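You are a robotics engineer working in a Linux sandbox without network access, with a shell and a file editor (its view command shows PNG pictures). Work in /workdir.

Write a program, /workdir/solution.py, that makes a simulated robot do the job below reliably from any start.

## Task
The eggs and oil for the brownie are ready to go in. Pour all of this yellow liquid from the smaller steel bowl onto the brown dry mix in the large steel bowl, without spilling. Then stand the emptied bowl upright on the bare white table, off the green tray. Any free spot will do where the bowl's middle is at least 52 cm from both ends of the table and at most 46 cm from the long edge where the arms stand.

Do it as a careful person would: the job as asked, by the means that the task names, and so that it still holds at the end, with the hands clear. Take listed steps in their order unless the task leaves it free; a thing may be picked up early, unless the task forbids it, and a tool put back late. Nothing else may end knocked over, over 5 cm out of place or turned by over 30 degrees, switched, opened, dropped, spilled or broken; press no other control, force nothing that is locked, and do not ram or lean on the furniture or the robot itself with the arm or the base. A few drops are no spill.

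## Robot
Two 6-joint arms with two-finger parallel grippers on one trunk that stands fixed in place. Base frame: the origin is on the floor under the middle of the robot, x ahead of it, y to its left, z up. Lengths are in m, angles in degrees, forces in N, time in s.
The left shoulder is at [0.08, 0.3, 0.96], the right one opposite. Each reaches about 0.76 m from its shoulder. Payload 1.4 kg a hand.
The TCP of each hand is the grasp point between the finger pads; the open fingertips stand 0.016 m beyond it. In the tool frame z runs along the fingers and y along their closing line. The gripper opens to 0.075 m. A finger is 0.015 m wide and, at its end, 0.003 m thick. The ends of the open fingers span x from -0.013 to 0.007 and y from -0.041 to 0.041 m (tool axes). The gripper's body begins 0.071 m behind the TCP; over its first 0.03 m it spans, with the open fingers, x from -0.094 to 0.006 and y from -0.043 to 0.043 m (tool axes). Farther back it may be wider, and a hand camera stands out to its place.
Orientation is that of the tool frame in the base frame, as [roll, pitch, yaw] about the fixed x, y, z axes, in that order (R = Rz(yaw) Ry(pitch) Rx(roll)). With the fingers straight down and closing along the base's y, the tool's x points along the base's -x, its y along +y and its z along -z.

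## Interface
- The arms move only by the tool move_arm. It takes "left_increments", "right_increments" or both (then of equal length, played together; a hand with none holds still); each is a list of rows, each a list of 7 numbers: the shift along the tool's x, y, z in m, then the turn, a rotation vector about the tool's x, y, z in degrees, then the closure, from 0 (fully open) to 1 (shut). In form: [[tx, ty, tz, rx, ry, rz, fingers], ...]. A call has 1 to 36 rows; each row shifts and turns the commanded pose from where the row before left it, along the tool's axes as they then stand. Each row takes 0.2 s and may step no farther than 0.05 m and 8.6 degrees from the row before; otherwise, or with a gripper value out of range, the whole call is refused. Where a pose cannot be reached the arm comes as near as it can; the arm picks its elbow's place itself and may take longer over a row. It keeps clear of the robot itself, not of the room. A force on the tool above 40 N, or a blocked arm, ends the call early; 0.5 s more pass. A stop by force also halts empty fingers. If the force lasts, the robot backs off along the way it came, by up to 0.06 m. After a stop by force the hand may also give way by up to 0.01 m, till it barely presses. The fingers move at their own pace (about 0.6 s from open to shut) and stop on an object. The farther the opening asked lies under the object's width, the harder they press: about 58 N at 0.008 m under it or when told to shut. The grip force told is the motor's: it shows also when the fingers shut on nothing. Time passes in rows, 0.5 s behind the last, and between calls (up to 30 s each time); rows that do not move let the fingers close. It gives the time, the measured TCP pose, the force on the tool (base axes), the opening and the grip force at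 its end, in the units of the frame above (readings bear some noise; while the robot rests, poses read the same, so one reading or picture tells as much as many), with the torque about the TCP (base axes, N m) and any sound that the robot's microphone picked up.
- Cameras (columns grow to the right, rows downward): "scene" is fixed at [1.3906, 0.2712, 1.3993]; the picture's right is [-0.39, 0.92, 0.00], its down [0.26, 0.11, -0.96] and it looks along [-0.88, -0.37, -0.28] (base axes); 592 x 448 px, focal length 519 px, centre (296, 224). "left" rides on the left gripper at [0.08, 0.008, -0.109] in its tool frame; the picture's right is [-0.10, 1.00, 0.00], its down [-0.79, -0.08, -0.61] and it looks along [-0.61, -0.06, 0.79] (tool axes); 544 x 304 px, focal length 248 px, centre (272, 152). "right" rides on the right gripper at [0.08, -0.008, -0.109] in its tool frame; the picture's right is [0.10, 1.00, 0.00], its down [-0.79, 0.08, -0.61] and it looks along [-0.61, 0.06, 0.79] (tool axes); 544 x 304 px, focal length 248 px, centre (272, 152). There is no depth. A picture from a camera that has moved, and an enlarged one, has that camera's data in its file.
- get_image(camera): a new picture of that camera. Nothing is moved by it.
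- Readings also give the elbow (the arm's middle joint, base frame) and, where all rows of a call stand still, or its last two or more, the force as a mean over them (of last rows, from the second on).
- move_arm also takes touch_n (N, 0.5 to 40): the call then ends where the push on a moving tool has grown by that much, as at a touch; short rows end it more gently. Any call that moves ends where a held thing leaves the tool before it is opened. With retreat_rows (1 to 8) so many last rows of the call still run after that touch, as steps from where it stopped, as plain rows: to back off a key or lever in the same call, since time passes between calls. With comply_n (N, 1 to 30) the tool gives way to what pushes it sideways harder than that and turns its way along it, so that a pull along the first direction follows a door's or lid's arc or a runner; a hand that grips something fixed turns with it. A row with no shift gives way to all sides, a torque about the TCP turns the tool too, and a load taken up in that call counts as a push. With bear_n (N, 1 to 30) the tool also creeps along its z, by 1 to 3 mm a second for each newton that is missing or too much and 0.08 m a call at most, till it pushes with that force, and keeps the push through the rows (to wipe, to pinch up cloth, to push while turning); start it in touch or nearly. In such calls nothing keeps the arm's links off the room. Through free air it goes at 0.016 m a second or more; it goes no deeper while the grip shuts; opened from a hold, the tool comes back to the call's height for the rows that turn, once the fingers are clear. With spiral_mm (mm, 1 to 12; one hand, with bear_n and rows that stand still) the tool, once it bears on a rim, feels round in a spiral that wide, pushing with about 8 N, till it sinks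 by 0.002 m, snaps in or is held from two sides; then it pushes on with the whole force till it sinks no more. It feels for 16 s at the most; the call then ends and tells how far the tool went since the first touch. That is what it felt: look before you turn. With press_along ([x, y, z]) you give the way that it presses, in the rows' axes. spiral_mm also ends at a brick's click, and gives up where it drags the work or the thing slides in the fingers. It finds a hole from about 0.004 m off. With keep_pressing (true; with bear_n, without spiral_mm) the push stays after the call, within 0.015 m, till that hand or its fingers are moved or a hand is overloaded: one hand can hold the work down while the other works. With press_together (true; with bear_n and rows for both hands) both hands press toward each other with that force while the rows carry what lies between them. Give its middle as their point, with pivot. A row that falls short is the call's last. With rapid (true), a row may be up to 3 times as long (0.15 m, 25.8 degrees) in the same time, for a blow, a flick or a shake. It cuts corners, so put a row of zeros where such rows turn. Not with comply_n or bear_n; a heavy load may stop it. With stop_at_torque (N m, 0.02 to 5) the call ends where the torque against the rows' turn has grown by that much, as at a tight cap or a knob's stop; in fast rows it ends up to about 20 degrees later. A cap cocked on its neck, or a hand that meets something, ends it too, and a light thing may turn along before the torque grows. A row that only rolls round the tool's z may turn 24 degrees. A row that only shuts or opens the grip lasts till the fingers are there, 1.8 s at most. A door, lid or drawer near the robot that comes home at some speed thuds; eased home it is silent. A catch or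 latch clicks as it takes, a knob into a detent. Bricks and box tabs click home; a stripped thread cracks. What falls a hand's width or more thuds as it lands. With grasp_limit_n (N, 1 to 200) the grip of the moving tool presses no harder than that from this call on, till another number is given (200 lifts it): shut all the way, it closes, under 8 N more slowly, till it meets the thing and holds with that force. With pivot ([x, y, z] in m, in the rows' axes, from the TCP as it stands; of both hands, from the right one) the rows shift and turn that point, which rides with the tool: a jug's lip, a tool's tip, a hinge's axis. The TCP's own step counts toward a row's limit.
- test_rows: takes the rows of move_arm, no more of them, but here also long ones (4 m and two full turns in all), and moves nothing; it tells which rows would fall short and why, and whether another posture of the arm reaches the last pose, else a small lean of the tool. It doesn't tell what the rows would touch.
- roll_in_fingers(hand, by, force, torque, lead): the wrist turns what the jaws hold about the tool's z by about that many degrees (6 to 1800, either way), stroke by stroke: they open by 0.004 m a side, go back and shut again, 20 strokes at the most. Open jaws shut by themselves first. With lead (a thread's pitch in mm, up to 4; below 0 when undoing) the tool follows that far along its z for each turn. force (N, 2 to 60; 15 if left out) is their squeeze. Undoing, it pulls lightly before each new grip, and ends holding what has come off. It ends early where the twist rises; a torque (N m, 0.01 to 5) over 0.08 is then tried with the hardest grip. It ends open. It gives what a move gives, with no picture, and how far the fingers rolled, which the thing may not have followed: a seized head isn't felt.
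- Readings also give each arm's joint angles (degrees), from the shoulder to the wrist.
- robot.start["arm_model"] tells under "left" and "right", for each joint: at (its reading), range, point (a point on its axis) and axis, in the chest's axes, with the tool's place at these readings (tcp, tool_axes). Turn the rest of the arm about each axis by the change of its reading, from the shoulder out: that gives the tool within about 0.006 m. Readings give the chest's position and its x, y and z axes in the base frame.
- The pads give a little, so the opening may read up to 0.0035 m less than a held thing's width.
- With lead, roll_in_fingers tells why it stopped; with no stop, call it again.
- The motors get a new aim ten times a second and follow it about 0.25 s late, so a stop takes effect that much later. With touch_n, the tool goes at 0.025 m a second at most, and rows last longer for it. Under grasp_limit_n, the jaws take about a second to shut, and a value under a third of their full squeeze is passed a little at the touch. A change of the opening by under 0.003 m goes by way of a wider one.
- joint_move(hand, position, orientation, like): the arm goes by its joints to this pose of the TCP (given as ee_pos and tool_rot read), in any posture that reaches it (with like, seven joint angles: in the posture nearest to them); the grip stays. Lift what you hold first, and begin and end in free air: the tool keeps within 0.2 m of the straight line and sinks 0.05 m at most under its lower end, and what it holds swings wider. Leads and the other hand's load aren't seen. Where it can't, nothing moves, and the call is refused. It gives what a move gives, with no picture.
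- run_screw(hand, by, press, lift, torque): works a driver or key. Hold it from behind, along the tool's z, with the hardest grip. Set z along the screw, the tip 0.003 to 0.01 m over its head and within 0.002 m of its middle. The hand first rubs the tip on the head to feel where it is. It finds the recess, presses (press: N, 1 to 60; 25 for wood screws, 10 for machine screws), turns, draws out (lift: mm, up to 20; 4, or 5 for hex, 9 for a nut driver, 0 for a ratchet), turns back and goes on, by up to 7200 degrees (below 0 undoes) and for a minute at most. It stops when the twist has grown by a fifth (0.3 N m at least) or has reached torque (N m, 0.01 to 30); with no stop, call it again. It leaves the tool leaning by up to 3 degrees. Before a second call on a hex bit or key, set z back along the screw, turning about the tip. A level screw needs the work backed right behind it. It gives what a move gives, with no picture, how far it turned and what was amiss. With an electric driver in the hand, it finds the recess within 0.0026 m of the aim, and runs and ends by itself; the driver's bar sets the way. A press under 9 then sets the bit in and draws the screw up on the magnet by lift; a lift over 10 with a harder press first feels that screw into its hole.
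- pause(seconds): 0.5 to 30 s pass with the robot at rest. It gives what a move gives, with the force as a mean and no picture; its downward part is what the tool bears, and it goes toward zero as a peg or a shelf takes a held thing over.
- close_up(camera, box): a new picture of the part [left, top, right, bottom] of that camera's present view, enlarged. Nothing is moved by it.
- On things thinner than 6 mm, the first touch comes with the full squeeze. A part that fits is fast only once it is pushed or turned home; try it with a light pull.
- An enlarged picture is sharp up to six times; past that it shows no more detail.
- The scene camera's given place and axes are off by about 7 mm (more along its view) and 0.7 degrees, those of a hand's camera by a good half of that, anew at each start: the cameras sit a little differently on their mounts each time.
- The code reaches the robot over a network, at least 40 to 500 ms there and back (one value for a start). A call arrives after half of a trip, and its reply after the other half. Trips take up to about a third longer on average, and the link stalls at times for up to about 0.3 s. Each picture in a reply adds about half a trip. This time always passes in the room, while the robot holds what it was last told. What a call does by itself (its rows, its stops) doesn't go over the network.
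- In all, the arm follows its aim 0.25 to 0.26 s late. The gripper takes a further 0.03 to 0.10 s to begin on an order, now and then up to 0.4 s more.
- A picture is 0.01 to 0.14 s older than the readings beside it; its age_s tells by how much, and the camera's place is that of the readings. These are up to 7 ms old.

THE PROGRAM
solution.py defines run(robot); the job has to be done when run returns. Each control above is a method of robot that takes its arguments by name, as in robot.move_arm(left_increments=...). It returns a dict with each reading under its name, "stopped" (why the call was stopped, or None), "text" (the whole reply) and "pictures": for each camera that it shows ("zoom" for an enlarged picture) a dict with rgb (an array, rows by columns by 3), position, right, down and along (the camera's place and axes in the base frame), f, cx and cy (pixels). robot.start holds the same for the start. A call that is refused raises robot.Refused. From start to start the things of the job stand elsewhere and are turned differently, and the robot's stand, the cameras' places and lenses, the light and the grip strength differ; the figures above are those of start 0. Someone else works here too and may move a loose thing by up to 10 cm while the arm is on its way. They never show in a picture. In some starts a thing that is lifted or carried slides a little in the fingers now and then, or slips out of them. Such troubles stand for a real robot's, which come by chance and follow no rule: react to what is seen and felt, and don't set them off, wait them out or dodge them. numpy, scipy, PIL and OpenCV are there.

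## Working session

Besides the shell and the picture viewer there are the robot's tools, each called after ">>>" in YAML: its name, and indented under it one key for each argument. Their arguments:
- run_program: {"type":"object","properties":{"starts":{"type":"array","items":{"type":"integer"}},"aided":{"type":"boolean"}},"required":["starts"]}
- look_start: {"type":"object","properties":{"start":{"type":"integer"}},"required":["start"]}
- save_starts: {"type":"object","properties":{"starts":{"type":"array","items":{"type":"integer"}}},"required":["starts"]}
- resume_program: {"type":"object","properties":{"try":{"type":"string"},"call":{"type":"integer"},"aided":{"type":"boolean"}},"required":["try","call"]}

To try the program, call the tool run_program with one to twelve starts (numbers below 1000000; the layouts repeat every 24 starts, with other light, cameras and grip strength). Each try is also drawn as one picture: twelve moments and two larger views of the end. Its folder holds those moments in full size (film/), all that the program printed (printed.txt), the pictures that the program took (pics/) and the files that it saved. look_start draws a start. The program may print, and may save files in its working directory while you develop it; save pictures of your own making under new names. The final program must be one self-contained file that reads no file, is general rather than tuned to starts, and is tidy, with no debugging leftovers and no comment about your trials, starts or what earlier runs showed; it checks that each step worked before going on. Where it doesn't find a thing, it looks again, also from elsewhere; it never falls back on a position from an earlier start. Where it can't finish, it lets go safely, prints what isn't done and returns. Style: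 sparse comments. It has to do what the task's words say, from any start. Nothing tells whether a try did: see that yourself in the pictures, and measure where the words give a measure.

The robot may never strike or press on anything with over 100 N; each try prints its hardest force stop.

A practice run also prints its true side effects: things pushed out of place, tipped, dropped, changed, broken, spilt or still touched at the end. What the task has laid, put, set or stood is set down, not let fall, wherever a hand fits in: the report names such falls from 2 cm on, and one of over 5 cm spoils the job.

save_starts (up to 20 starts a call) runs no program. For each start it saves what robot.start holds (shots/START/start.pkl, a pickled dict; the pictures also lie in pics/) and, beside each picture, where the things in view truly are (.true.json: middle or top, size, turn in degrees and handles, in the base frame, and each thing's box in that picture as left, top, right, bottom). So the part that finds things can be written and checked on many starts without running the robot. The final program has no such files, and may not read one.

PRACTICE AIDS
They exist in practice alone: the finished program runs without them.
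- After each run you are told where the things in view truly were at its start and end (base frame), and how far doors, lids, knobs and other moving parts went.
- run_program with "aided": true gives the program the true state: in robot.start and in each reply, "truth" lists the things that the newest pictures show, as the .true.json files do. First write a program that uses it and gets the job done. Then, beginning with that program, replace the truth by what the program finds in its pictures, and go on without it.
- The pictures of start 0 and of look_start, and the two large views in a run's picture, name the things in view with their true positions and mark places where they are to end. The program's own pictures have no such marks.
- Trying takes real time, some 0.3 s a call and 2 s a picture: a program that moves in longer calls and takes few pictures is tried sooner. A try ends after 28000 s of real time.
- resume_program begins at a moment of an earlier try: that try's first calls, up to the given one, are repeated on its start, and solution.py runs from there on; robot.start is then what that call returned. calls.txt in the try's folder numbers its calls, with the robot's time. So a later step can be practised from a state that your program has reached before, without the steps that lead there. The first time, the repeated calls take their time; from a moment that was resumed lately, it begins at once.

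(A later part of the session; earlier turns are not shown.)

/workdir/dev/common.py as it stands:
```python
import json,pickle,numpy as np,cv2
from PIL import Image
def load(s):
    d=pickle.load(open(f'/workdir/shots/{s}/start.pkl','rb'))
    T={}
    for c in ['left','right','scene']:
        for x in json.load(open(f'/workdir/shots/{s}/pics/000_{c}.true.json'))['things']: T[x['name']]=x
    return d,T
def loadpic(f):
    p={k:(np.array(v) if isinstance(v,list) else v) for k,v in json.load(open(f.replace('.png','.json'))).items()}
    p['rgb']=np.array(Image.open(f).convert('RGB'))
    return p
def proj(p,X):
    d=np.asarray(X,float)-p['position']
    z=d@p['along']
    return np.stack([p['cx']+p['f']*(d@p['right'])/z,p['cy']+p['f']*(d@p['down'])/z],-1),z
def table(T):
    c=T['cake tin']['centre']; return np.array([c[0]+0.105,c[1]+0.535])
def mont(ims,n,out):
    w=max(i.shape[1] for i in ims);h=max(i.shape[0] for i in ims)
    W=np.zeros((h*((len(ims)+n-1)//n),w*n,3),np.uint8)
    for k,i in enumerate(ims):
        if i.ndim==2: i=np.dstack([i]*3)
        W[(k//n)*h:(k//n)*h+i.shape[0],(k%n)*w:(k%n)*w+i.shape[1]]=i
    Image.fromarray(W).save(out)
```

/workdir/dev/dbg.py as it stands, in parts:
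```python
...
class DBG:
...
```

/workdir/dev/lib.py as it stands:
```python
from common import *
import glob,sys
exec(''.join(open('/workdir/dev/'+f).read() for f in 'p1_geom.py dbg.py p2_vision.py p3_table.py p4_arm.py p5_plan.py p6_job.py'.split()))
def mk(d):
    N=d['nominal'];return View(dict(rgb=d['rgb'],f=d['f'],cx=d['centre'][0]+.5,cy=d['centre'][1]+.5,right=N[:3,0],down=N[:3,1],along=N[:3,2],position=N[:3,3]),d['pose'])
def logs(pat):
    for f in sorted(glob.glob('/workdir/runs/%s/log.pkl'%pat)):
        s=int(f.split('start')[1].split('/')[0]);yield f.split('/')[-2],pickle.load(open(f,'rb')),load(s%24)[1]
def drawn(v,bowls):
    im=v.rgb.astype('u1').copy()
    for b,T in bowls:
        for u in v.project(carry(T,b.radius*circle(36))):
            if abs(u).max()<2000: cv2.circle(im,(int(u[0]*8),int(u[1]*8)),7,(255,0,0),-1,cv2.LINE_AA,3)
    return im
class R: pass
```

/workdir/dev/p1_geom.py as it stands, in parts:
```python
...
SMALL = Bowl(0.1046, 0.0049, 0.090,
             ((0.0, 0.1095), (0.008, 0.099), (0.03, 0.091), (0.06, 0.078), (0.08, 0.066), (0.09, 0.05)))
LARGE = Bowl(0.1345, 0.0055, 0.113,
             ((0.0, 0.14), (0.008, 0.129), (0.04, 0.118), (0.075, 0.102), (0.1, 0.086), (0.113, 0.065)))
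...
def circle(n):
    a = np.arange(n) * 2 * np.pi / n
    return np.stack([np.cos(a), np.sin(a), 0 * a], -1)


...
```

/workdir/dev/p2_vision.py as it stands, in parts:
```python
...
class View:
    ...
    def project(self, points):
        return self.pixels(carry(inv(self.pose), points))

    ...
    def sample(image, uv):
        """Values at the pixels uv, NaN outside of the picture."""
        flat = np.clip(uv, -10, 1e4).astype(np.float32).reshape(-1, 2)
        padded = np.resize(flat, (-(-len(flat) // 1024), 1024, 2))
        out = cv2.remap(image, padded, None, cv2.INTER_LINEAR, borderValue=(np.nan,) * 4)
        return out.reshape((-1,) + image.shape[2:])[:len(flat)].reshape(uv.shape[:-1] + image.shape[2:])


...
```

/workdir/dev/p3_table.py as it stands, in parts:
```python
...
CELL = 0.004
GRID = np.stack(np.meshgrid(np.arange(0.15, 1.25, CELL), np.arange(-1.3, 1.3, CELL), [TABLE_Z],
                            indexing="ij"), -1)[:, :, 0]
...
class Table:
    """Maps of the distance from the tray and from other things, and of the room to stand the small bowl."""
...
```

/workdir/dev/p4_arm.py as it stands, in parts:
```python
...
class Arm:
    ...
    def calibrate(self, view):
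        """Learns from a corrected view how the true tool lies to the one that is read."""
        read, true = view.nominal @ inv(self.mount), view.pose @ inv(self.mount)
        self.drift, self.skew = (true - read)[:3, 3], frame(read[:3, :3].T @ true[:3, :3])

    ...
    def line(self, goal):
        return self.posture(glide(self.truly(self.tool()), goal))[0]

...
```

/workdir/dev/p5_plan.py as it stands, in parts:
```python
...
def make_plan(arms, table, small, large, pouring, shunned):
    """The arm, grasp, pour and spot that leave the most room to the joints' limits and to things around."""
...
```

>>> run_program:
  starts: [25,26,27,31,34,35,36,37,41,42,45,46]
  aided: true

```text
start 25: the program ran to its end; ended at 62 s after 30 calls; force stops 0; side effects: none; picture: runs/010_start25/film.png
truly, at the start (base frame, m): small mixing bowl middle [0.532, -0.23, 0.95], turned 90.0 degrees; large mixing bowl middle [0.572, 0.015, 0.961], turned 90.0 degrees; cake tin middle [0.465, -0.535, 0.937], turned 90.0 degrees; hazelnut dish middle [0.47, 0.495, 0.923], turned 90.0 degrees; cocoa tin middle [0.39, 0.6, 0.963], turned 75.0 degrees; silicone spatula middle [0.465, -0.695, 0.906], turned -178.0 degrees; small hanging ring middle [0.453, -0.168, 0.965], turned to 90.0 degrees (shut 8.0, open 100.0); fork middle [0.624, 0.074, 0.98], turned -111.0 degrees; cereal bowl middle [0.648, -0.447, 0.931], turned 90.0 degrees; whisk middle [0.475, -0.79, 0.927], turned 168.0 degrees
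truly, at the end (base frame, m): small mixing bowl middle [0.532, -0.23, 0.95], turned 90.0 degrees; large mixing bowl middle [0.572, 0.015, 0.961], turned 90.0 degrees; small hanging ring middle [0.453, -0.168, 0.965], turned to 90.0 degrees (shut 8.0, open 100.0); cereal bowl middle [0.648, -0.447, 0.931], turned 90.0 degrees; cake tin middle [0.465, -0.535, 0.937], turned 90.0 degrees; serving tray middle [0.569, -0.097, 0.915], turned 90.0 degrees; split ring middle [0.696, -0.09, 0.973], turned to 0.0 degrees (shut -70.0, open 70.0); oil dish middle [0.75, -0.61, 0.923], turned 90.0 degrees; silicone spatula middle [0.465, -0.695, 0.906], turned -178.0 degrees; fork middle [0.624, 0.074, 0.98], turned -111.0 degrees; hazelnut dish middle [0.47, 0.495, 0.923], turned 90.0 degrees; wooden spoon middle [0.645, -0.745, 0.908], turned 93.0 degrees
truly, parts that move: small hanging ring turns from 8 (shut) to 100 (open) degrees: 90 at the start, 90 to 90 on the way, 90 at the end; split ring turns from -70 (shut) to 70 (open) degrees: 0 at the start, 0 to 0 on the way, 0 at the end; large hanging ring turns from 8 (shut) to 100 (open) degrees: 33.2 at the start, 33.2 to 33.2 on the way, 33.2 at the end

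start 26: the program ran to its end; ended at 68 s after 32 calls; force stops 0; side effects: none; picture: runs/010_start26/film.png
truly, at the start (base frame, m): small mixing bowl middle [0.486, -0.111, 0.95], turned 90.0 degrees; large mixing bowl middle [0.526, 0.134, 0.961], turned 90.0 degrees; hazelnut dish middle [0.52, 0.495, 0.923], turned 90.0 degrees; fork middle [0.578, 0.193, 0.98], turned -111.0 degrees; cake tin middle [0.515, -0.535, 0.937], turned 90.0 degrees; cocoa tin middle [0.44, 0.6, 0.963], turned 75.0 degrees; serving tray middle [0.523, 0.022, 0.915], turned 90.0 degrees; lid middle [0.44, 0.6, 1.02], turned 75.0 degrees; cereal bowl middle [0.698, -0.447, 0.931], turned 90.0 degrees; silicone spatula middle [0.515, -0.695, 0.906], turned -178.0 degrees; large hanging ring middle [0.636, 0.033, 0.992], turned to 33.2 degrees (shut 8.0, open 100.0); split ring middle [0.65, 0.029, 0.973], turned to 0.0 degrees (shut -70.0, open 70.0)
truly, at the end (base frame, m): small mixing bowl middle [0.486, -0.111, 0.95], turned 90.0 degrees; large mixing bowl middle [0.526, 0.134, 0.961], turned 90.0 degrees; small hanging ring middle [0.407, -0.049, 0.965], turned to 90.0 degrees (shut 8.0, open 100.0); serving tray middle [0.523, 0.022, 0.915], turned 90.0 degrees; large hanging ring middle [0.636, 0.033, 0.992], turned to 33.2 degrees (shut 8.0, open 100.0); split ring middle [0.65, 0.029, 0.973], turned to 0.0 degrees (shut -70.0, open 70.0); cereal bowl middle [0.698, -0.447, 0.931], turned 90.0 degrees; cake tin middle [0.515, -0.535, 0.937], turned 90.0 degrees; fork middle [0.578, 0.193, 0.98], turned -111.0 degrees; lid middle [0.44, 0.6, 1.02], turned 75.0 degrees; cocoa tin middle [0.44, 0.6, 0.963], turned 75.0 degrees; hazelnut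 dish middle [0.52, 0.495, 0.923], turned 90.0 degrees
truly, parts that move: large hanging ring turns from 8 (shut) to 100 (open) degrees: 33.2 at the start, 33.2 to 33.2 on the way, 33.2 at the end; split ring turns from -70 (shut) to 70 (open) degrees: 0 at the start, 0 to 0 on the way, 0 at the end; small hanging ring turns from 8 (shut) to 100 (open) degrees: 90 at the start, 90 to 90 on the way, 90 at the end

start 27: the program ran to its end; ended at 70 s after 32 calls; force stops 0; side effects: none; picture: runs/010_start27/film.png
truly, at the start (base frame, m): small mixing bowl middle [0.442, -0.161, 0.95], turned 90.0 degrees; large mixing bowl middle [0.482, 0.084, 0.961], turned 90.0 degrees; white table top [0.62, -0.05, 0.9], turned 90.0 degrees; hazelnut dish middle [0.52, 0.445, 0.923], turned 90.0 degrees; fork middle [0.534, 0.143, 0.98], turned -111.0 degrees; cake tin middle [0.515, -0.585, 0.937], turned 90.0 degrees; serving tray middle [0.479, -0.028, 0.915], turned 90.0 degrees; silicone spatula middle [0.515, -0.745, 0.906], turned -178.0 degrees; cereal bowl middle [0.698, -0.497, 0.931], turned 90.0 degrees; large hanging ring middle [0.592, -0.017, 0.992], turned to 33.2 degrees (shut 8.0, open 100.0); split ring middle [0.606, -0.021, 0.973], turned to 0.0 degrees (shut -70.0, open 70.0)
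truly, at the end (base frame, m): small mixing bowl middle [0.442, -0.161, 0.95], turned 90.0 degrees; large mixing bowl middle [0.482, 0.084, 0.961], turned 90.0 degrees; white table top [0.62, -0.05, 0.9], turned 90.0 degrees; small hanging ring middle [0.363, -0.099, 0.965], turned to 90.0 degrees (shut 8.0, open 100.0); serving tray middle [0.479, -0.028, 0.915], turned 90.0 degrees; large hanging ring middle [0.592, -0.017, 0.992], turned to 33.2 degrees (shut 8.0, open 100.0); split ring middle [0.606, -0.021, 0.973], turned to 0.0 degrees (shut -70.0, open 70.0); cake tin middle [0.515, -0.585, 0.937], turned 90.0 degrees; fork middle [0.534, 0.143, 0.98], turned -111.0 degrees; cereal bowl middle [0.698, -0.497, 0.931], turned 90.0 degrees
truly, parts that move: large hanging ring turns from 8 (shut) to 100 (open) degrees: 33.2 at the start, 33.2 to 33.2 on the way, 33.2 at the end; split ring turns from -70 (shut) to 70 (open) degrees: 0 at the start, 0 to 0 on the way, 0 at the end; small hanging ring turns from 8 (shut) to 100 (open) degrees: 90 at the start, 90 to 90 on the way, 90 at the end

start 31: the program ran to its end; ended at 42 s after 18 calls; force stops 0; side effects: none; picture: runs/010_start31/film.png
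truly, at the start (base frame, m): small mixing bowl middle [0.518, -0.011, 0.95], turned 90.0 degrees; large mixing bowl middle [0.558, 0.234, 0.961], turned 90.0 degrees; cake tin middle [0.515, -0.435, 0.937], turned 90.0 degrees; hazelnut dish middle [0.52, 0.595, 0.923], turned 90.0 degrees; silicone spatula middle [0.515, -0.595, 0.906], turned -178.0 degrees; fork middle [0.61, 0.293, 0.98], turned -111.0 degrees; serving tray middle [0.555, 0.122, 0.915], turned 90.0 degrees; lid middle [0.44, 0.7, 1.02], turned 75.0 degrees; cereal bowl middle [0.698, -0.347, 0.931], turned 90.0 degrees
truly, at the end (base frame, m): small mixing bowl middle [0.518, -0.011, 0.95], turned 90.0 degrees; large mixing bowl middle [0.558, 0.234, 0.961], turned 90.0 degrees; lid middle [0.44, 0.7, 1.02], turned 75.0 degrees; cocoa tin middle [0.44, 0.7, 0.963], turned 75.0 degrees; lid middle [0.45, 0.82, 1.067], turned 90.0 degrees; silicone spatula middle [0.515, -0.595, 0.906], turned -178.0 degrees
truly, parts that move: large hanging ring turns from 8 (shut) to 100 (open) degrees: 33.2 at the start, 33.2 to 33.2 on the way, 33.2 at the end

start 34: the program ran to its end; ended at 77 s after 30 calls; force stops 0; side effects: none; picture: runs/010_start34/film.png
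truly, at the start (base frame, m): small mixing bowl middle [0.387, -0.161, 0.95], turned 90.0 degrees; large mixing bowl middle [0.427, 0.084, 0.961], turned 90.0 degrees; white table top [0.57, -0.05, 0.9], turned 90.0 degrees; fork middle [0.479, 0.143, 0.98], turned -111.0 degrees; hazelnut dish middle [0.47, 0.445, 0.923], turned 90.0 degrees; lid middle [0.39, 0.55, 1.02], turned 75.0 degrees; cocoa tin middle [0.39, 0.55, 0.963], turned 75.0 degrees; cake tin middle [0.465, -0.585, 0.937], turned 90.0 degrees; silicone spatula middle [0.465, -0.745, 0.906], turned -178.0 degrees; serving tray middle [0.424, -0.028, 0.915], turned 90.0 degrees; lid middle [0.4, 0.67, 1.067], turned 90.0 degrees; sugar jar middle [0.4, 0.67, 0.982], turned 90.0 degrees; large hanging ring middle [0.537, -0.017, 0.992], turned to 33.2 degrees (shut 8.0, open 100.0); cereal bowl middle [0.648, -0.497, 0.931], turned 90.0 degrees
truly, at the end (base frame, m): small mixing bowl middle [0.387, -0.161, 0.95], turned 90.0 degrees; large mixing bowl middle [0.427, 0.084, 0.961], turned 90.0 degrees; white table top [0.57, -0.05, 0.9], turned 90.0 degrees; small hanging ring middle [0.308, -0.099, 0.965], turned to 90.0 degrees (shut 8.0, open 100.0); serving tray middle [0.424, -0.028, 0.915], turned 90.0 degrees; large hanging ring middle [0.537, -0.017, 0.992], turned to 33.2 degrees (shut 8.0, open 100.0); split ring middle [0.551, -0.021, 0.973], turned to 0.0 degrees (shut -70.0, open 70.0); cake tin middle [0.465, -0.585, 0.937], turned 90.0 degrees; cereal bowl middle [0.648, -0.497, 0.931], turned 90.0 degrees; fork middle [0.479, 0.143, 0.98], turned -111.0 degrees
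truly, parts that move: large hanging ring turns from 8 (shut) to 100 (open) degrees: 33.2 at the start, 33.2 to 33.2 on the way, 33.2 at the end; split ring turns from -70 (shut) to 70 (open) degrees: 0 at the start, 0 to 0 on the way, 0 at the end; small hanging ring turns from 8 (shut) to 100 (open) degrees: 90 at the start, 90 to 90 on the way, 90 at the end

start 35: the program ran to its end; ended at 71 s after 32 calls; force stops 0; side effects: none; picture: runs/010_start35/film.png
truly, at the start (base frame, m): small mixing bowl middle [0.582, -0.3, 0.95], turned 90.0 degrees; large mixing bowl middle [0.622, -0.055, 0.961], turned 90.0 degrees; hazelnut dish middle [0.52, 0.445, 0.923], turned 90.0 degrees; cocoa tin middle [0.44, 0.55, 0.963], turned 75.0 degrees; lid middle [0.44, 0.55, 1.02], turned 75.0 degrees; serving tray middle [0.619, -0.167, 0.915], turned 90.0 degrees; cake tin middle [0.515, -0.585, 0.937], turned 90.0 degrees; sugar jar middle [0.45, 0.67, 0.982], turned 90.0 degrees; lid middle [0.45, 0.67, 1.067], turned 90.0 degrees; cereal bowl middle [0.698, -0.497, 0.931], turned 90.0 degrees
truly, at the end (base frame, m): small mixing bowl middle [0.582, -0.3, 0.95], turned 90.0 degrees; large mixing bowl middle [0.622, -0.055, 0.961], turned 90.0 degrees; small hanging ring middle [0.503, -0.238, 0.965], turned to 90.0 degrees (shut 8.0, open 100.0); cereal bowl middle [0.698, -0.497, 0.931], turned 90.0 degrees; cake tin middle [0.515, -0.585, 0.937], turned 90.0 degrees; serving tray middle [0.619, -0.167, 0.915], turned 90.0 degrees; large hanging ring middle [0.732, -0.156, 0.992], turned to 33.2 degrees (shut 8.0, open 100.0); split ring middle [0.746, -0.16, 0.973], turned to 0.0 degrees (shut -70.0, open 70.0); oil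 dish middle [0.8, -0.66, 0.923], turned 90.0 degrees; fork middle [0.674, 0.004, 0.98], turned -111.0 degrees; wooden spoon middle [0.695, -0.795, 0.908], turned 93.0 degrees
truly, parts that move: small hanging ring turns from 8 (shut) to 100 (open) degrees: 90 at the start, 90 to 90 on the way, 90 at the end; large hanging ring turns from 8 (shut) to 100 (open) degrees: 33.2 at the start, 33.2 to 33.2 on the way, 33.2 at the end; split ring turns from -70 (shut) to 70 (open) degrees: 0 at the start, 0 to 0 on the way, 0 at the end

start 36: the program ran to its end; ended at 68 s after 32 calls; force stops 0; side effects: none; picture: runs/010_start36/film.png
truly, at the start (base frame, m): small mixing bowl middle [0.508, -0.211, 0.95], turned 90.0 degrees; large mixing bowl middle [0.548, 0.034, 0.961], turned 90.0 degrees; hazelnut dish middle [0.52, 0.395, 0.923], turned 90.0 degrees; cocoa tin middle [0.44, 0.5, 0.963], turned 75.0 degrees; lid middle [0.44, 0.5, 1.02], turned 75.0 degrees; serving tray middle [0.545, -0.078, 0.915], turned 90.0 degrees; fork middle [0.6, 0.093, 0.98], turned -111.0 degrees; cake tin middle [0.515, -0.635, 0.937], turned 90.0 degrees
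truly, at the end (base frame, m): small mixing bowl middle [0.508, -0.211, 0.95], turned 90.0 degrees; large mixing bowl middle [0.548, 0.034, 0.961], turned 90.0 degrees; small hanging ring middle [0.429, -0.149, 0.965], turned to 90.0 degrees (shut 8.0, open 100.0); serving tray middle [0.545, -0.078, 0.915], turned 90.0 degrees; cereal bowl middle [0.698, -0.547, 0.931], turned 90.0 degrees; cake tin middle [0.515, -0.635, 0.937], turned 90.0 degrees; lid middle [0.44, 0.5, 1.02], turned 75.0 degrees; cocoa tin middle [0.44, 0.5, 0.963], turned 75.0 degrees; fork middle [0.6, 0.093, 0.98], turned -111.0 degrees; hazelnut dish middle [0.52, 0.395, 0.923], turned 90.0 degrees
truly, parts that move: small hanging ring turns from 8 (shut) to 100 (open) degrees: 90 at the start, 90 to 90 on the way, 90 at the end; large hanging ring turns from 8 (shut) to 100 (open) degrees: 33.2 at the start, 33.2 to 33.2 on the way, 33.2 at the end; split ring turns from -70 (shut) to 70 (open) degrees: 0 at the start, 0 to 0 on the way, 0 at the end

start 37: the program ran to its end; ended at 67 s after 32 calls; force stops 0; side effects: none; picture: runs/010_start37/film.png
truly, at the start (base frame, m): small mixing bowl middle [0.49, -0.161, 0.95], turned 90.0 degrees; large mixing bowl middle [0.53, 0.084, 0.961], turned 90.0 degrees; white table top [0.62, -0.05, 0.9], turned 90.0 degrees; hazelnut dish middle [0.52, 0.445, 0.923], turned 90.0 degrees; cocoa tin middle [0.44, 0.55, 0.963], turned 75.0 degrees; serving tray middle [0.527, -0.028, 0.915], turned 90.0 degrees; lid middle [0.44, 0.55, 1.02], turned 75.0 degrees; fork middle [0.582, 0.143, 0.98], turned -111.0 degrees; sugar jar middle [0.45, 0.67, 0.982], turned 90.0 degrees; cake tin middle [0.515,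 -0.585, 0.937], turned 90.0 degrees; large hanging ring middle [0.64, -0.017, 0.992], turned to 33.2 degrees (shut 8.0, open 100.0); lid middle [0.45, 0.67, 1.067], turned 90.0 degrees
truly, at the end (base frame, m): small mixing bowl middle [0.49, -0.161, 0.95], turned 90.0 degrees; large mixing bowl middle [0.53, 0.084, 0.961], turned 90.0 degrees; white table top [0.62, -0.05, 0.9], turned 90.0 degrees; small hanging ring middle [0.411, -0.099, 0.965], turned to 90.0 degrees (shut 8.0, open 100.0); serving tray middle [0.527, -0.028, 0.915], turned 90.0 degrees; large hanging ring middle [0.64, -0.017, 0.992], turned to 33.2 degrees (shut 8.0, open 100.0); split ring middle [0.654, -0.021, 0.973], turned to 0.0 degrees (shut -70.0, open 70.0); cake tin middle [0.515, -0.585, 0.937], turned 90.0 degrees; cereal bowl middle [0.698, -0.497, 0.931], turned 90.0 degrees; lid middle [0.44, 0.55, 1.02], turned 75.0 degrees; fork middle [0.582, 0.143, 0.98], turned -111.0 degrees; cocoa tin middle [0.44, 0.55, 0.963], turned 75.0 degrees; hazelnut dish middle [0.52, 0.445, 0.923], turned 90.0 degrees
truly, parts that move: large hanging ring turns from 8 (shut) to 100 (open) degrees: 33.2 at the start, 33.2 to 33.2 on the way, 33.2 at the end; small hanging ring turns from 8 (shut) to 100 (open) degrees: 90 at the start, 90 to 90 on the way, 90 at the end; split ring turns from -70 (shut) to 70 (open) degrees: 0 at the start, 0 to 0 on the way, 0 at the end

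start 41: the program ran to its end; ended at 43 s after 18 calls; force stops 0; side effects: none; picture: runs/010_start41/film.png
truly, at the start (base frame, m): small mixing bowl middle [0.582, -0.031, 0.95], turned 90.0 degrees; large mixing bowl middle [0.622, 0.214, 0.961], turned 90.0 degrees; white table top [0.62, 0.0, 0.9], turned 90.0 degrees; hazelnut dish middle [0.52, 0.495, 0.923], turned 90.0 degrees; cake tin middle [0.515, -0.535, 0.937], turned 90.0 degrees; serving tray middle [0.619, 0.102, 0.915], turned 90.0 degrees; fork middle [0.674, 0.273, 0.98], turned -111.0 degrees; cereal bowl middle [0.698, -0.447, 0.931], turned 90.0 degrees; silicone spatula middle [0.515, -0.695, 0.906], turned -178.0 degrees
truly, at the end (base frame, m): small mixing bowl middle [0.582, -0.031, 0.95], turned 90.0 degrees; large mixing bowl middle [0.622, 0.214, 0.961], turned 90.0 degrees; white table top [0.62, 0.0, 0.9], turned 90.0 degrees; lid middle [0.44, 0.6, 1.02], turned 75.0 degrees; lid middle [0.45, 0.72, 1.067], turned 90.0 degrees; cocoa tin middle [0.44, 0.6, 0.963], turned 75.0 degrees; sugar jar middle [0.45, 0.72, 0.982], turned 90.0 degrees; cake tin middle [0.515, -0.535, 0.937], turned 90.0 degrees; silicone spatula middle [0.515, -0.695, 0.906], turned -178.0 degrees; hazelnut dish middle [0.52, 0.495, 0.923], turned 90.0 degrees
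truly, parts that move: small hanging ring turns from 8 (shut) to 100 (open) degrees: 90 at the start, 90 to 90 on the way, 90 at the end

start 42: the program ran to its end; ended at 58 s after 30 calls; force stops 0; side effects: none; picture: runs/010_start42/film.png
truly, at the start (base frame, m): small mixing bowl middle [0.603, -0.161, 0.95], turned 90.0 degrees; large mixing bowl middle [0.643, 0.084, 0.961], turned 90.0 degrees; white table top [0.57, -0.05, 0.9], turned 90.0 degrees; hazelnut dish middle [0.47, 0.445, 0.923], turned 90.0 degrees; lid middle [0.39, 0.55, 1.02], turned 75.0 degrees; cocoa tin middle [0.39, 0.55, 0.963], turned 75.0 degrees; cake tin middle [0.465, -0.585, 0.937], turned 90.0 degrees; silicone spatula middle [0.465, -0.745, 0.906], turned -178.0 degrees; lid middle [0.4, 0.67, 1.067], turned 90.0 degrees; sugar jar middle [0.4, 0.67, 0.982], turned 90.0 degrees; fork middle [0.695, 0.143, 0.98], turned -111.0 degrees; cereal bowl middle [0.648, -0.497, 0.931], turned 90.0 degrees; spoon middle [0.515, 0.65, 0.909], turned 98.0 degrees
truly, at the end (base frame, m): small mixing bowl middle [0.603, -0.161, 0.95], turned 90.0 degrees; large mixing bowl middle [0.643, 0.084, 0.961], turned 90.0 degrees; white table top [0.57, -0.05, 0.9], turned 90.0 degrees; small hanging ring middle [0.524, -0.099, 0.965], turned to 90.0 degrees (shut 8.0, open 100.0); serving tray middle [0.64, -0.028, 0.915], turned 90.0 degrees; cereal bowl middle [0.648, -0.497, 0.931], turned 90.0 degrees; large hanging ring middle [0.753, -0.017, 0.992], turned to 33.2 degrees (shut 8.0, open 100.0); split ring middle [0.767, -0.021, 0.973], turned to 0.0 degrees (shut -70.0, open 70.0); cake tin middle [0.465, -0.585, 0.937], turned 90.0 degrees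; lid middle [0.39, 0.55, 1.02], turned 75.0 degrees; fork middle [0.695, 0.143, 0.98], turned -111.0 degrees; cocoa tin middle [0.39, 0.55, 0.963], turned 75.0 degrees; oil dish middle [0.75, -0.66, 0.923], turned 90.0 degrees; hazelnut dish middle [0.47, 0.445, 0.923], turned 90.0 degrees
truly, parts that move: small hanging ring turns from 8 (shut) to 100 (open) degrees: 90 at the start, 90 to 90 on the way, 90 at the end; large hanging ring turns from 8 (shut) to 100 (open) degrees: 33.2 at the start, 33.2 to 33.2 on the way, 33.2 at the end; split ring turns from -70 (shut) to 70 (open) degrees: 0 at the start, 0 to 0 on the way, 0 at the end

start 45: the program ran to its end; ended at 66 s after 32 calls; force stops 0; side effects: none; picture: runs/010_start45/film.png
truly, at the start (base frame, m): small mixing bowl middle [0.582, -0.207, 0.95], turned 90.0 degrees; large mixing bowl middle [0.622, 0.038, 0.961], turned 90.0 degrees; hazelnut dish middle [0.52, 0.445, 0.923], turned 90.0 degrees; cocoa tin middle [0.44, 0.55, 0.963], turned 75.0 degrees; lid middle [0.44, 0.55, 1.02], turned 75.0 degrees; cake tin middle [0.515, -0.585, 0.937], turned 90.0 degrees; serving tray middle [0.619, -0.074, 0.915], turned 90.0 degrees; fork middle [0.674, 0.097, 0.98], turned -111.0 degrees; cereal bowl middle [0.698, -0.497, 0.931], turned 90.0 degrees
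truly, at the end (base frame, m): small mixing bowl middle [0.582, -0.207, 0.95], turned 90.0 degrees; large mixing bowl middle [0.622, 0.038, 0.961], turned 90.0 degrees; small hanging ring middle [0.503, -0.145, 0.965], turned to 90.0 degrees (shut 8.0, open 100.0); cereal bowl middle [0.698, -0.497, 0.931], turned 90.0 degrees; serving tray middle [0.619, -0.074, 0.915], turned 90.0 degrees; split ring middle [0.746, -0.067, 0.973], turned to 0.0 degrees (shut -70.0, open 70.0); cake tin middle [0.515, -0.585, 0.937], turned 90.0 degrees; fork middle [0.674, 0.097, 0.98], turned -111.0 degrees; lid middle [0.44, 0.55, 1.02], turned 75.0 degrees; oil dish middle [0.8, -0.66, 0.923], turned 90.0 degrees
truly, parts that move: small hanging ring turns from 8 (shut) to 100 (open) degrees: 90 at the start, 90 to 90 on the way, 90 at the end; split ring turns from -70 (shut) to 70 (open) degrees: 0 at the start, 0 to 0 on the way, 0 at the end; large hanging ring turns from 8 (shut) to 100 (open) degrees: 33.2 at the start, 33.2 to 33.2 on the way, 33.2 at the end

start 46: the program ran to its end; ended at 60 s after 30 calls; force stops 0; side effects: none; picture: runs/010_start46/film.png
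truly, at the start (base frame, m): small mixing bowl middle [0.532, -0.298, 0.95], turned 90.0 degrees; large mixing bowl middle [0.572, -0.053, 0.961], turned 90.0 degrees; hazelnut dish middle [0.47, 0.445, 0.923], turned 90.0 degrees; lid middle [0.39, 0.55, 1.02], turned 75.0 degrees; cocoa tin middle [0.39, 0.55, 0.963], turned 75.0 degrees; cake tin middle [0.465, -0.585, 0.937], turned 90.0 degrees; silicone spatula middle [0.465, -0.745, 0.906], turned -178.0 degrees; cereal bowl middle [0.648, -0.497, 0.931], turned 90.0 degrees; fork middle [0.624, 0.006, 0.98], turned -111.0 degrees; spoon middle [0.515, 0.65, 0.909], turned 98.0 degrees
truly, at the end (base frame, m): small mixing bowl middle [0.532, -0.298, 0.95], turned 90.0 degrees; large mixing bowl middle [0.572, -0.053, 0.961], turned 90.0 degrees; cereal bowl middle [0.648, -0.497, 0.931], turned 90.0 degrees; cake tin middle [0.465, -0.585, 0.937], turned 90.0 degrees; serving tray middle [0.569, -0.165, 0.915], turned 90.0 degrees; silicone spatula middle [0.465, -0.745, 0.906], turned -178.0 degrees; fork middle [0.624, 0.006, 0.98], turned -111.0 degrees; oil dish middle [0.75, -0.66, 0.923], turned 90.0 degrees; lid middle [0.39, 0.55, 1.02], turned 75.0 degrees; hazelnut dish middle [0.47, 0.445, 0.923], turned 90.0 degrees; wooden spoon middle [0.645, -0.795, 0.908], turned 93.0 degrees
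truly, parts that move: small hanging ring turns from 8 (shut) to 100 (open) degrees: 90 at the start, 90 to 90 on the way, 90 at the end; split ring turns from -70 (shut) to 70 (open) degrees: 0 at the start, 0 to 0 on the way, 0 at the end
```

```bash
cd /workdir/runs; for d in 010_*; do echo $d $(stat -c %y $d | cut -c12-19); grep -E "!!|found|watcher|inspect|Not done|bowl " $d/printed.txt | cut -c1-150; done
```

```text
010_start25 00:08:46
found [ 0.527 -0.226  0.994] [0.567 0.019 1.017] [0.884 0.771 0.591 0.73  0.754 0.848]
watcher 0.643 0.748 [0.998 1.    0.628 0.921]
inspect [-0.006  0.012 -0.007] [1.9 2.6 1.9] 0.737 0.388
Not done: dry
010_start26 00:09:13
found [ 0.488 -0.106  0.994] [0.528 0.138 1.017] [0.93  0.687 0.93  0.748 0.704 0.792]
watcher 0.611 0.733 [0.786 0.976 1.    0.933]
inspect [-0.004  0.004  0.001] [ 0.5 -0.8  2.6] 0.802 0.493
Not done: dry
010_start27 00:08:31
found [ 0.452 -0.161  0.994] [0.491 0.083 1.017] [0.835 0.76  0.658 0.769 0.725 0.911]
watcher 0.649 0.693 [0.777 0.994 1.    0.85 ]
inspect [0.004 0.002 0.004] [-2.6  0.   1.1] 0.545 0.11
Not done: dry
010_start31 00:07:26
found [ 0.526 -0.007  0.994] [0.565 0.238 1.017] [0.772 0.773 0.527 0.798 0.697 0.884]
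Not done: neither arm can reach through the whole job
010_start34 00:08:44
found [ 0.393 -0.163  0.994] [0.434 0.082 1.017] [0.729 0.725 0.891 0.76  0.623 0.761]
watcher 0.726 0.527 [0.699 1.    1.    0.945]
inspect [ 0.01  -0.003 -0.008] [2.  0.  1.1] 0.56 0.23
Not done: dry
010_start35 00:08:36
found [ 0.58  -0.301  0.994] [ 0.618 -0.055  1.017] [0.777 0.748 0.997 0.705 0.685 0.749]
watcher 0.687 0.745 [0.978 1.    0.884 0.884]
inspect [-0.006 -0.002  0.   ] [-0.6  0.  -1. ] 0.653 0.265
Not done: dry
010_start36 00:09:26
found [ 0.511 -0.22   0.994] [0.551 0.024 1.017] [0.638 0.682 0.518 0.726 0.736 0.785]
watcher 0.565 0.767 [0.99  1.    1.    0.975]
inspect [-0.002 -0.004 -0.006] [ 0.3 -1.2  0.1] 0.584 0.138
Not done: dry
010_start37 00:09:26
found [ 0.49  -0.164  0.994] [0.529 0.08  1.017] [0.905 0.726 0.908 0.76  0.688 0.813]
watcher 0.631 0.749 [0.787 0.992 1.    0.935]
inspect [-0.004  0.004  0.   ] [-2.  -0.2 -0.1] 0.61 0.137
Not done: dry
010_start41 00:08:12
found [ 0.59  -0.024  0.994] [0.628 0.22  1.017] [0.945 0.69  0.695 0.716 0.668 0.943]
Not done: neither arm can reach through the whole job
010_start42 00:09:18
found [ 0.604 -0.161  0.994] [0.643 0.084 1.017] [0.937 0.7   0.853 0.717 0.742 0.722]
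watcher 0.641 0.733 [0.983 1.    0.995 0.902]
inspect [-0.001 -0.    -0.008] [ 0.4 -2.2 -0.1] 0.791 0.412
Not done: dry
010_start45 00:09:06
found [ 0.583 -0.209  0.994] [0.623 0.035 1.017] [0.906 0.742 0.568 0.72  0.731 0.851]
watcher 0.648 0.728 [0.999 1.    0.997 0.954]
inspect [-0.006 -0.005 -0.001] [-1.  -1.7 -0.2] 0.732 0.454
Not done: dry
010_start46 00:09:14
found [ 0.53  -0.295  0.994] [ 0.571 -0.05   1.017] [0.65  0.749 0.622 0.693 0.728 0.837]
watcher 0.657 0.776 [1.    1.    0.724 0.914]
inspect [-0.    -0.001 -0.003] [-2.   0.2  2.6] 0.75 0.239
Not done: dry
```

```bash
cd /workdir/dev && grep option ../runs/010_start{31,41}/printed.txt | cut -c30-160; cat > t7.py <<'E'
from lib import *
ims=[]
for name,log,T in logs(sys.argv[1]):
    DBG.table=t=table(T)
    e=[e for e in log if e['kind']=='survey'][0];r=R();r.start=log[0]['start']
    V=[mk(d) for d in e['views']];B=[(SMALL,e['small']),(LARGE,e['large'])];t0=time.time()
    O=[];DBG.say=lambda *a:O.append(a)
    tb=Table(V,B);t1=time.time()
    arms=[Arm(r,'right'),Arm(r,'left')]
    for a,v in zip(arms,V): a.calibrate(v)
    im=np.nan_to_num(np.nanmax([v.sample(v.rgb,v.project(GRID)) for v in V],0));im[tb.things==0]*=[1,.6,.6];im[tb.tray==0]*=[.5,1,.5];im[tb.room>0]*=[.6,.8,1]
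    try:
        p=make_plan(arms,tb,e['small'],e['large'],True,[])
        O=sorted([o for o in O if o[0]=='option'],key=lambda o:o[3].sum());print(name,*O[0][1:-1],round(float(O[0][-1]),3),round(t1-t0,1))
        px=lambda P:tuple(((P[:2]-GRID[0,0,:2])/CELL)[::-1].astype(int).tolist())
        im=np.ascontiguousarray(im)
        for P in(p.spot,p.pick): cv2.circle(im,px(P[:3,3]),int(.11/CELL),(0,0,255));cv2.line(im,px(P[:3,3]),px((P@p.grasp)[:3,3]),(0,0,255))
    except Trouble as x: print(name,x)
    ims.append(im.astype('u1')[20:200,130:-150])
mont(ims,4,'/tmp/a.png')
E
python3 -W ignore t7.py '010*'
cat > t4.py <<'E'
from lib import *
ims=[]
for name,log,T in logs(sys.argv[1]):
    t=table(T);e=[e for e in log if e['kind']=='survey'][0]
    t=t+e['large'][:2,3]-T['large mixing bowl']['centre'][:2]
    for k,sg in((3,-1),(5,1)):
        v=mk(e['views'][k])
        P=np.stack(np.meshgrid(t[0]+np.arange(-.36,.64,.004),t[1]+sg*np.arange(.6,1.2,.004),[.9]),-1)[:,:,0]
        im=np.nan_to_num(v.sample(v.rgb,v.project(P)));im[75,::6]=[255,0,0];im[::6,25]=[255,0,0];im[::6,225]=[255,0,0]
        ims.append(im.astype('u1'))
mont(ims,6,'/tmp/b.png')
E
python3 t4.py '010*'
```

```text
xt:option right 42 [0.523   inf   inf] -100.0 [ -90 -180 -230] [ 0.81  -0.148] -180.0 0.023
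xt:option right 54 [0.727   inf   inf] -100.0 [ -90 -180 -230] [ 0.81  -0.148] -180.0 0.023
xt:option left 42 [  inf 0.017   inf] 180.0 [-135   80   90] [ 0.81  -0.136] -180.0 0.023
xt:option left 54 [  inf 0.007   inf] 180.0 [-150   80   80] [ 0.81  -0.136] -180.0 0.023
xt:option right 42 [1.136   inf 0.138] -130.0 [ -90 -180 -230] [ 0.486 -0.268] -140.0 0.042
xt:option right 54 [0.657   inf 0.141] -90.0 [ -90 -180 -230] [ 0.486 -0.268] -150.0 0.042
xt:option left 42 [  inf 0.053 2.137] 180.0 [-120   70  110] [ 0.438 -0.184] 170.0 0.003
xt:option left 54 [  inf 0.023 1.116] 180.0 [-135   70   90] [ 0.45  -0.208] -180.0 0.015
010_start25 right 42 [0.568 0.127 1.28 ] -110.0 [-120  110  160] [0.39  0.224] -100.0 0.016 3.9
010_start26 right 54 [0.16  0.055 1.138] -90.0 [-135  110  120] [ 0.486 -0.316] -150.0 0.008 1.8
010_start27 right 54 [0.19  0.022 0.778] -140.0 [-135  130  140] [ 0.462 -0.376] -130.0 0.013 2.3
010_start31 neither arm can reach through the whole job
010_start34 right 54 [0.227 0.012 0.385] -110.0 [-150  120  130] [ 0.69  -0.316] -140.0 0.037 1.8
010_start35 right 54 [0.381 0.029 0.555] -120.0 [-135   90  110] [0.462 0.212] -90.0 0.042 2.4
010_start36 right 54 [0.131 0.026 2.02 ] -130.0 [-135  110  130] [ 0.438 -0.448] -130.0 0.0 1.8
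010_start37 right 54 [0.176 0.027 1.07 ] -140.0 [-135  110  130] [ 0.522 -0.376] -150.0 0.009 2.1
010_start41 neither arm can reach through the whole job
010_start42 right 54 [0.201 0.265 0.25 ] -90.0 [-135  100  120] [ 0.414 -0.34 ] -160.0 0.034 3.2
010_start45 right 54 [0.225 0.067 1.267] -90.0 [-135  100  110] [ 0.438 -0.388] -130.0 0.006 1.9
010_start46 right 54 [0.355 0.022 0.447] -130.0 [-135  110  120] [0.414 0.212] -100.0 0.037 1.7
```

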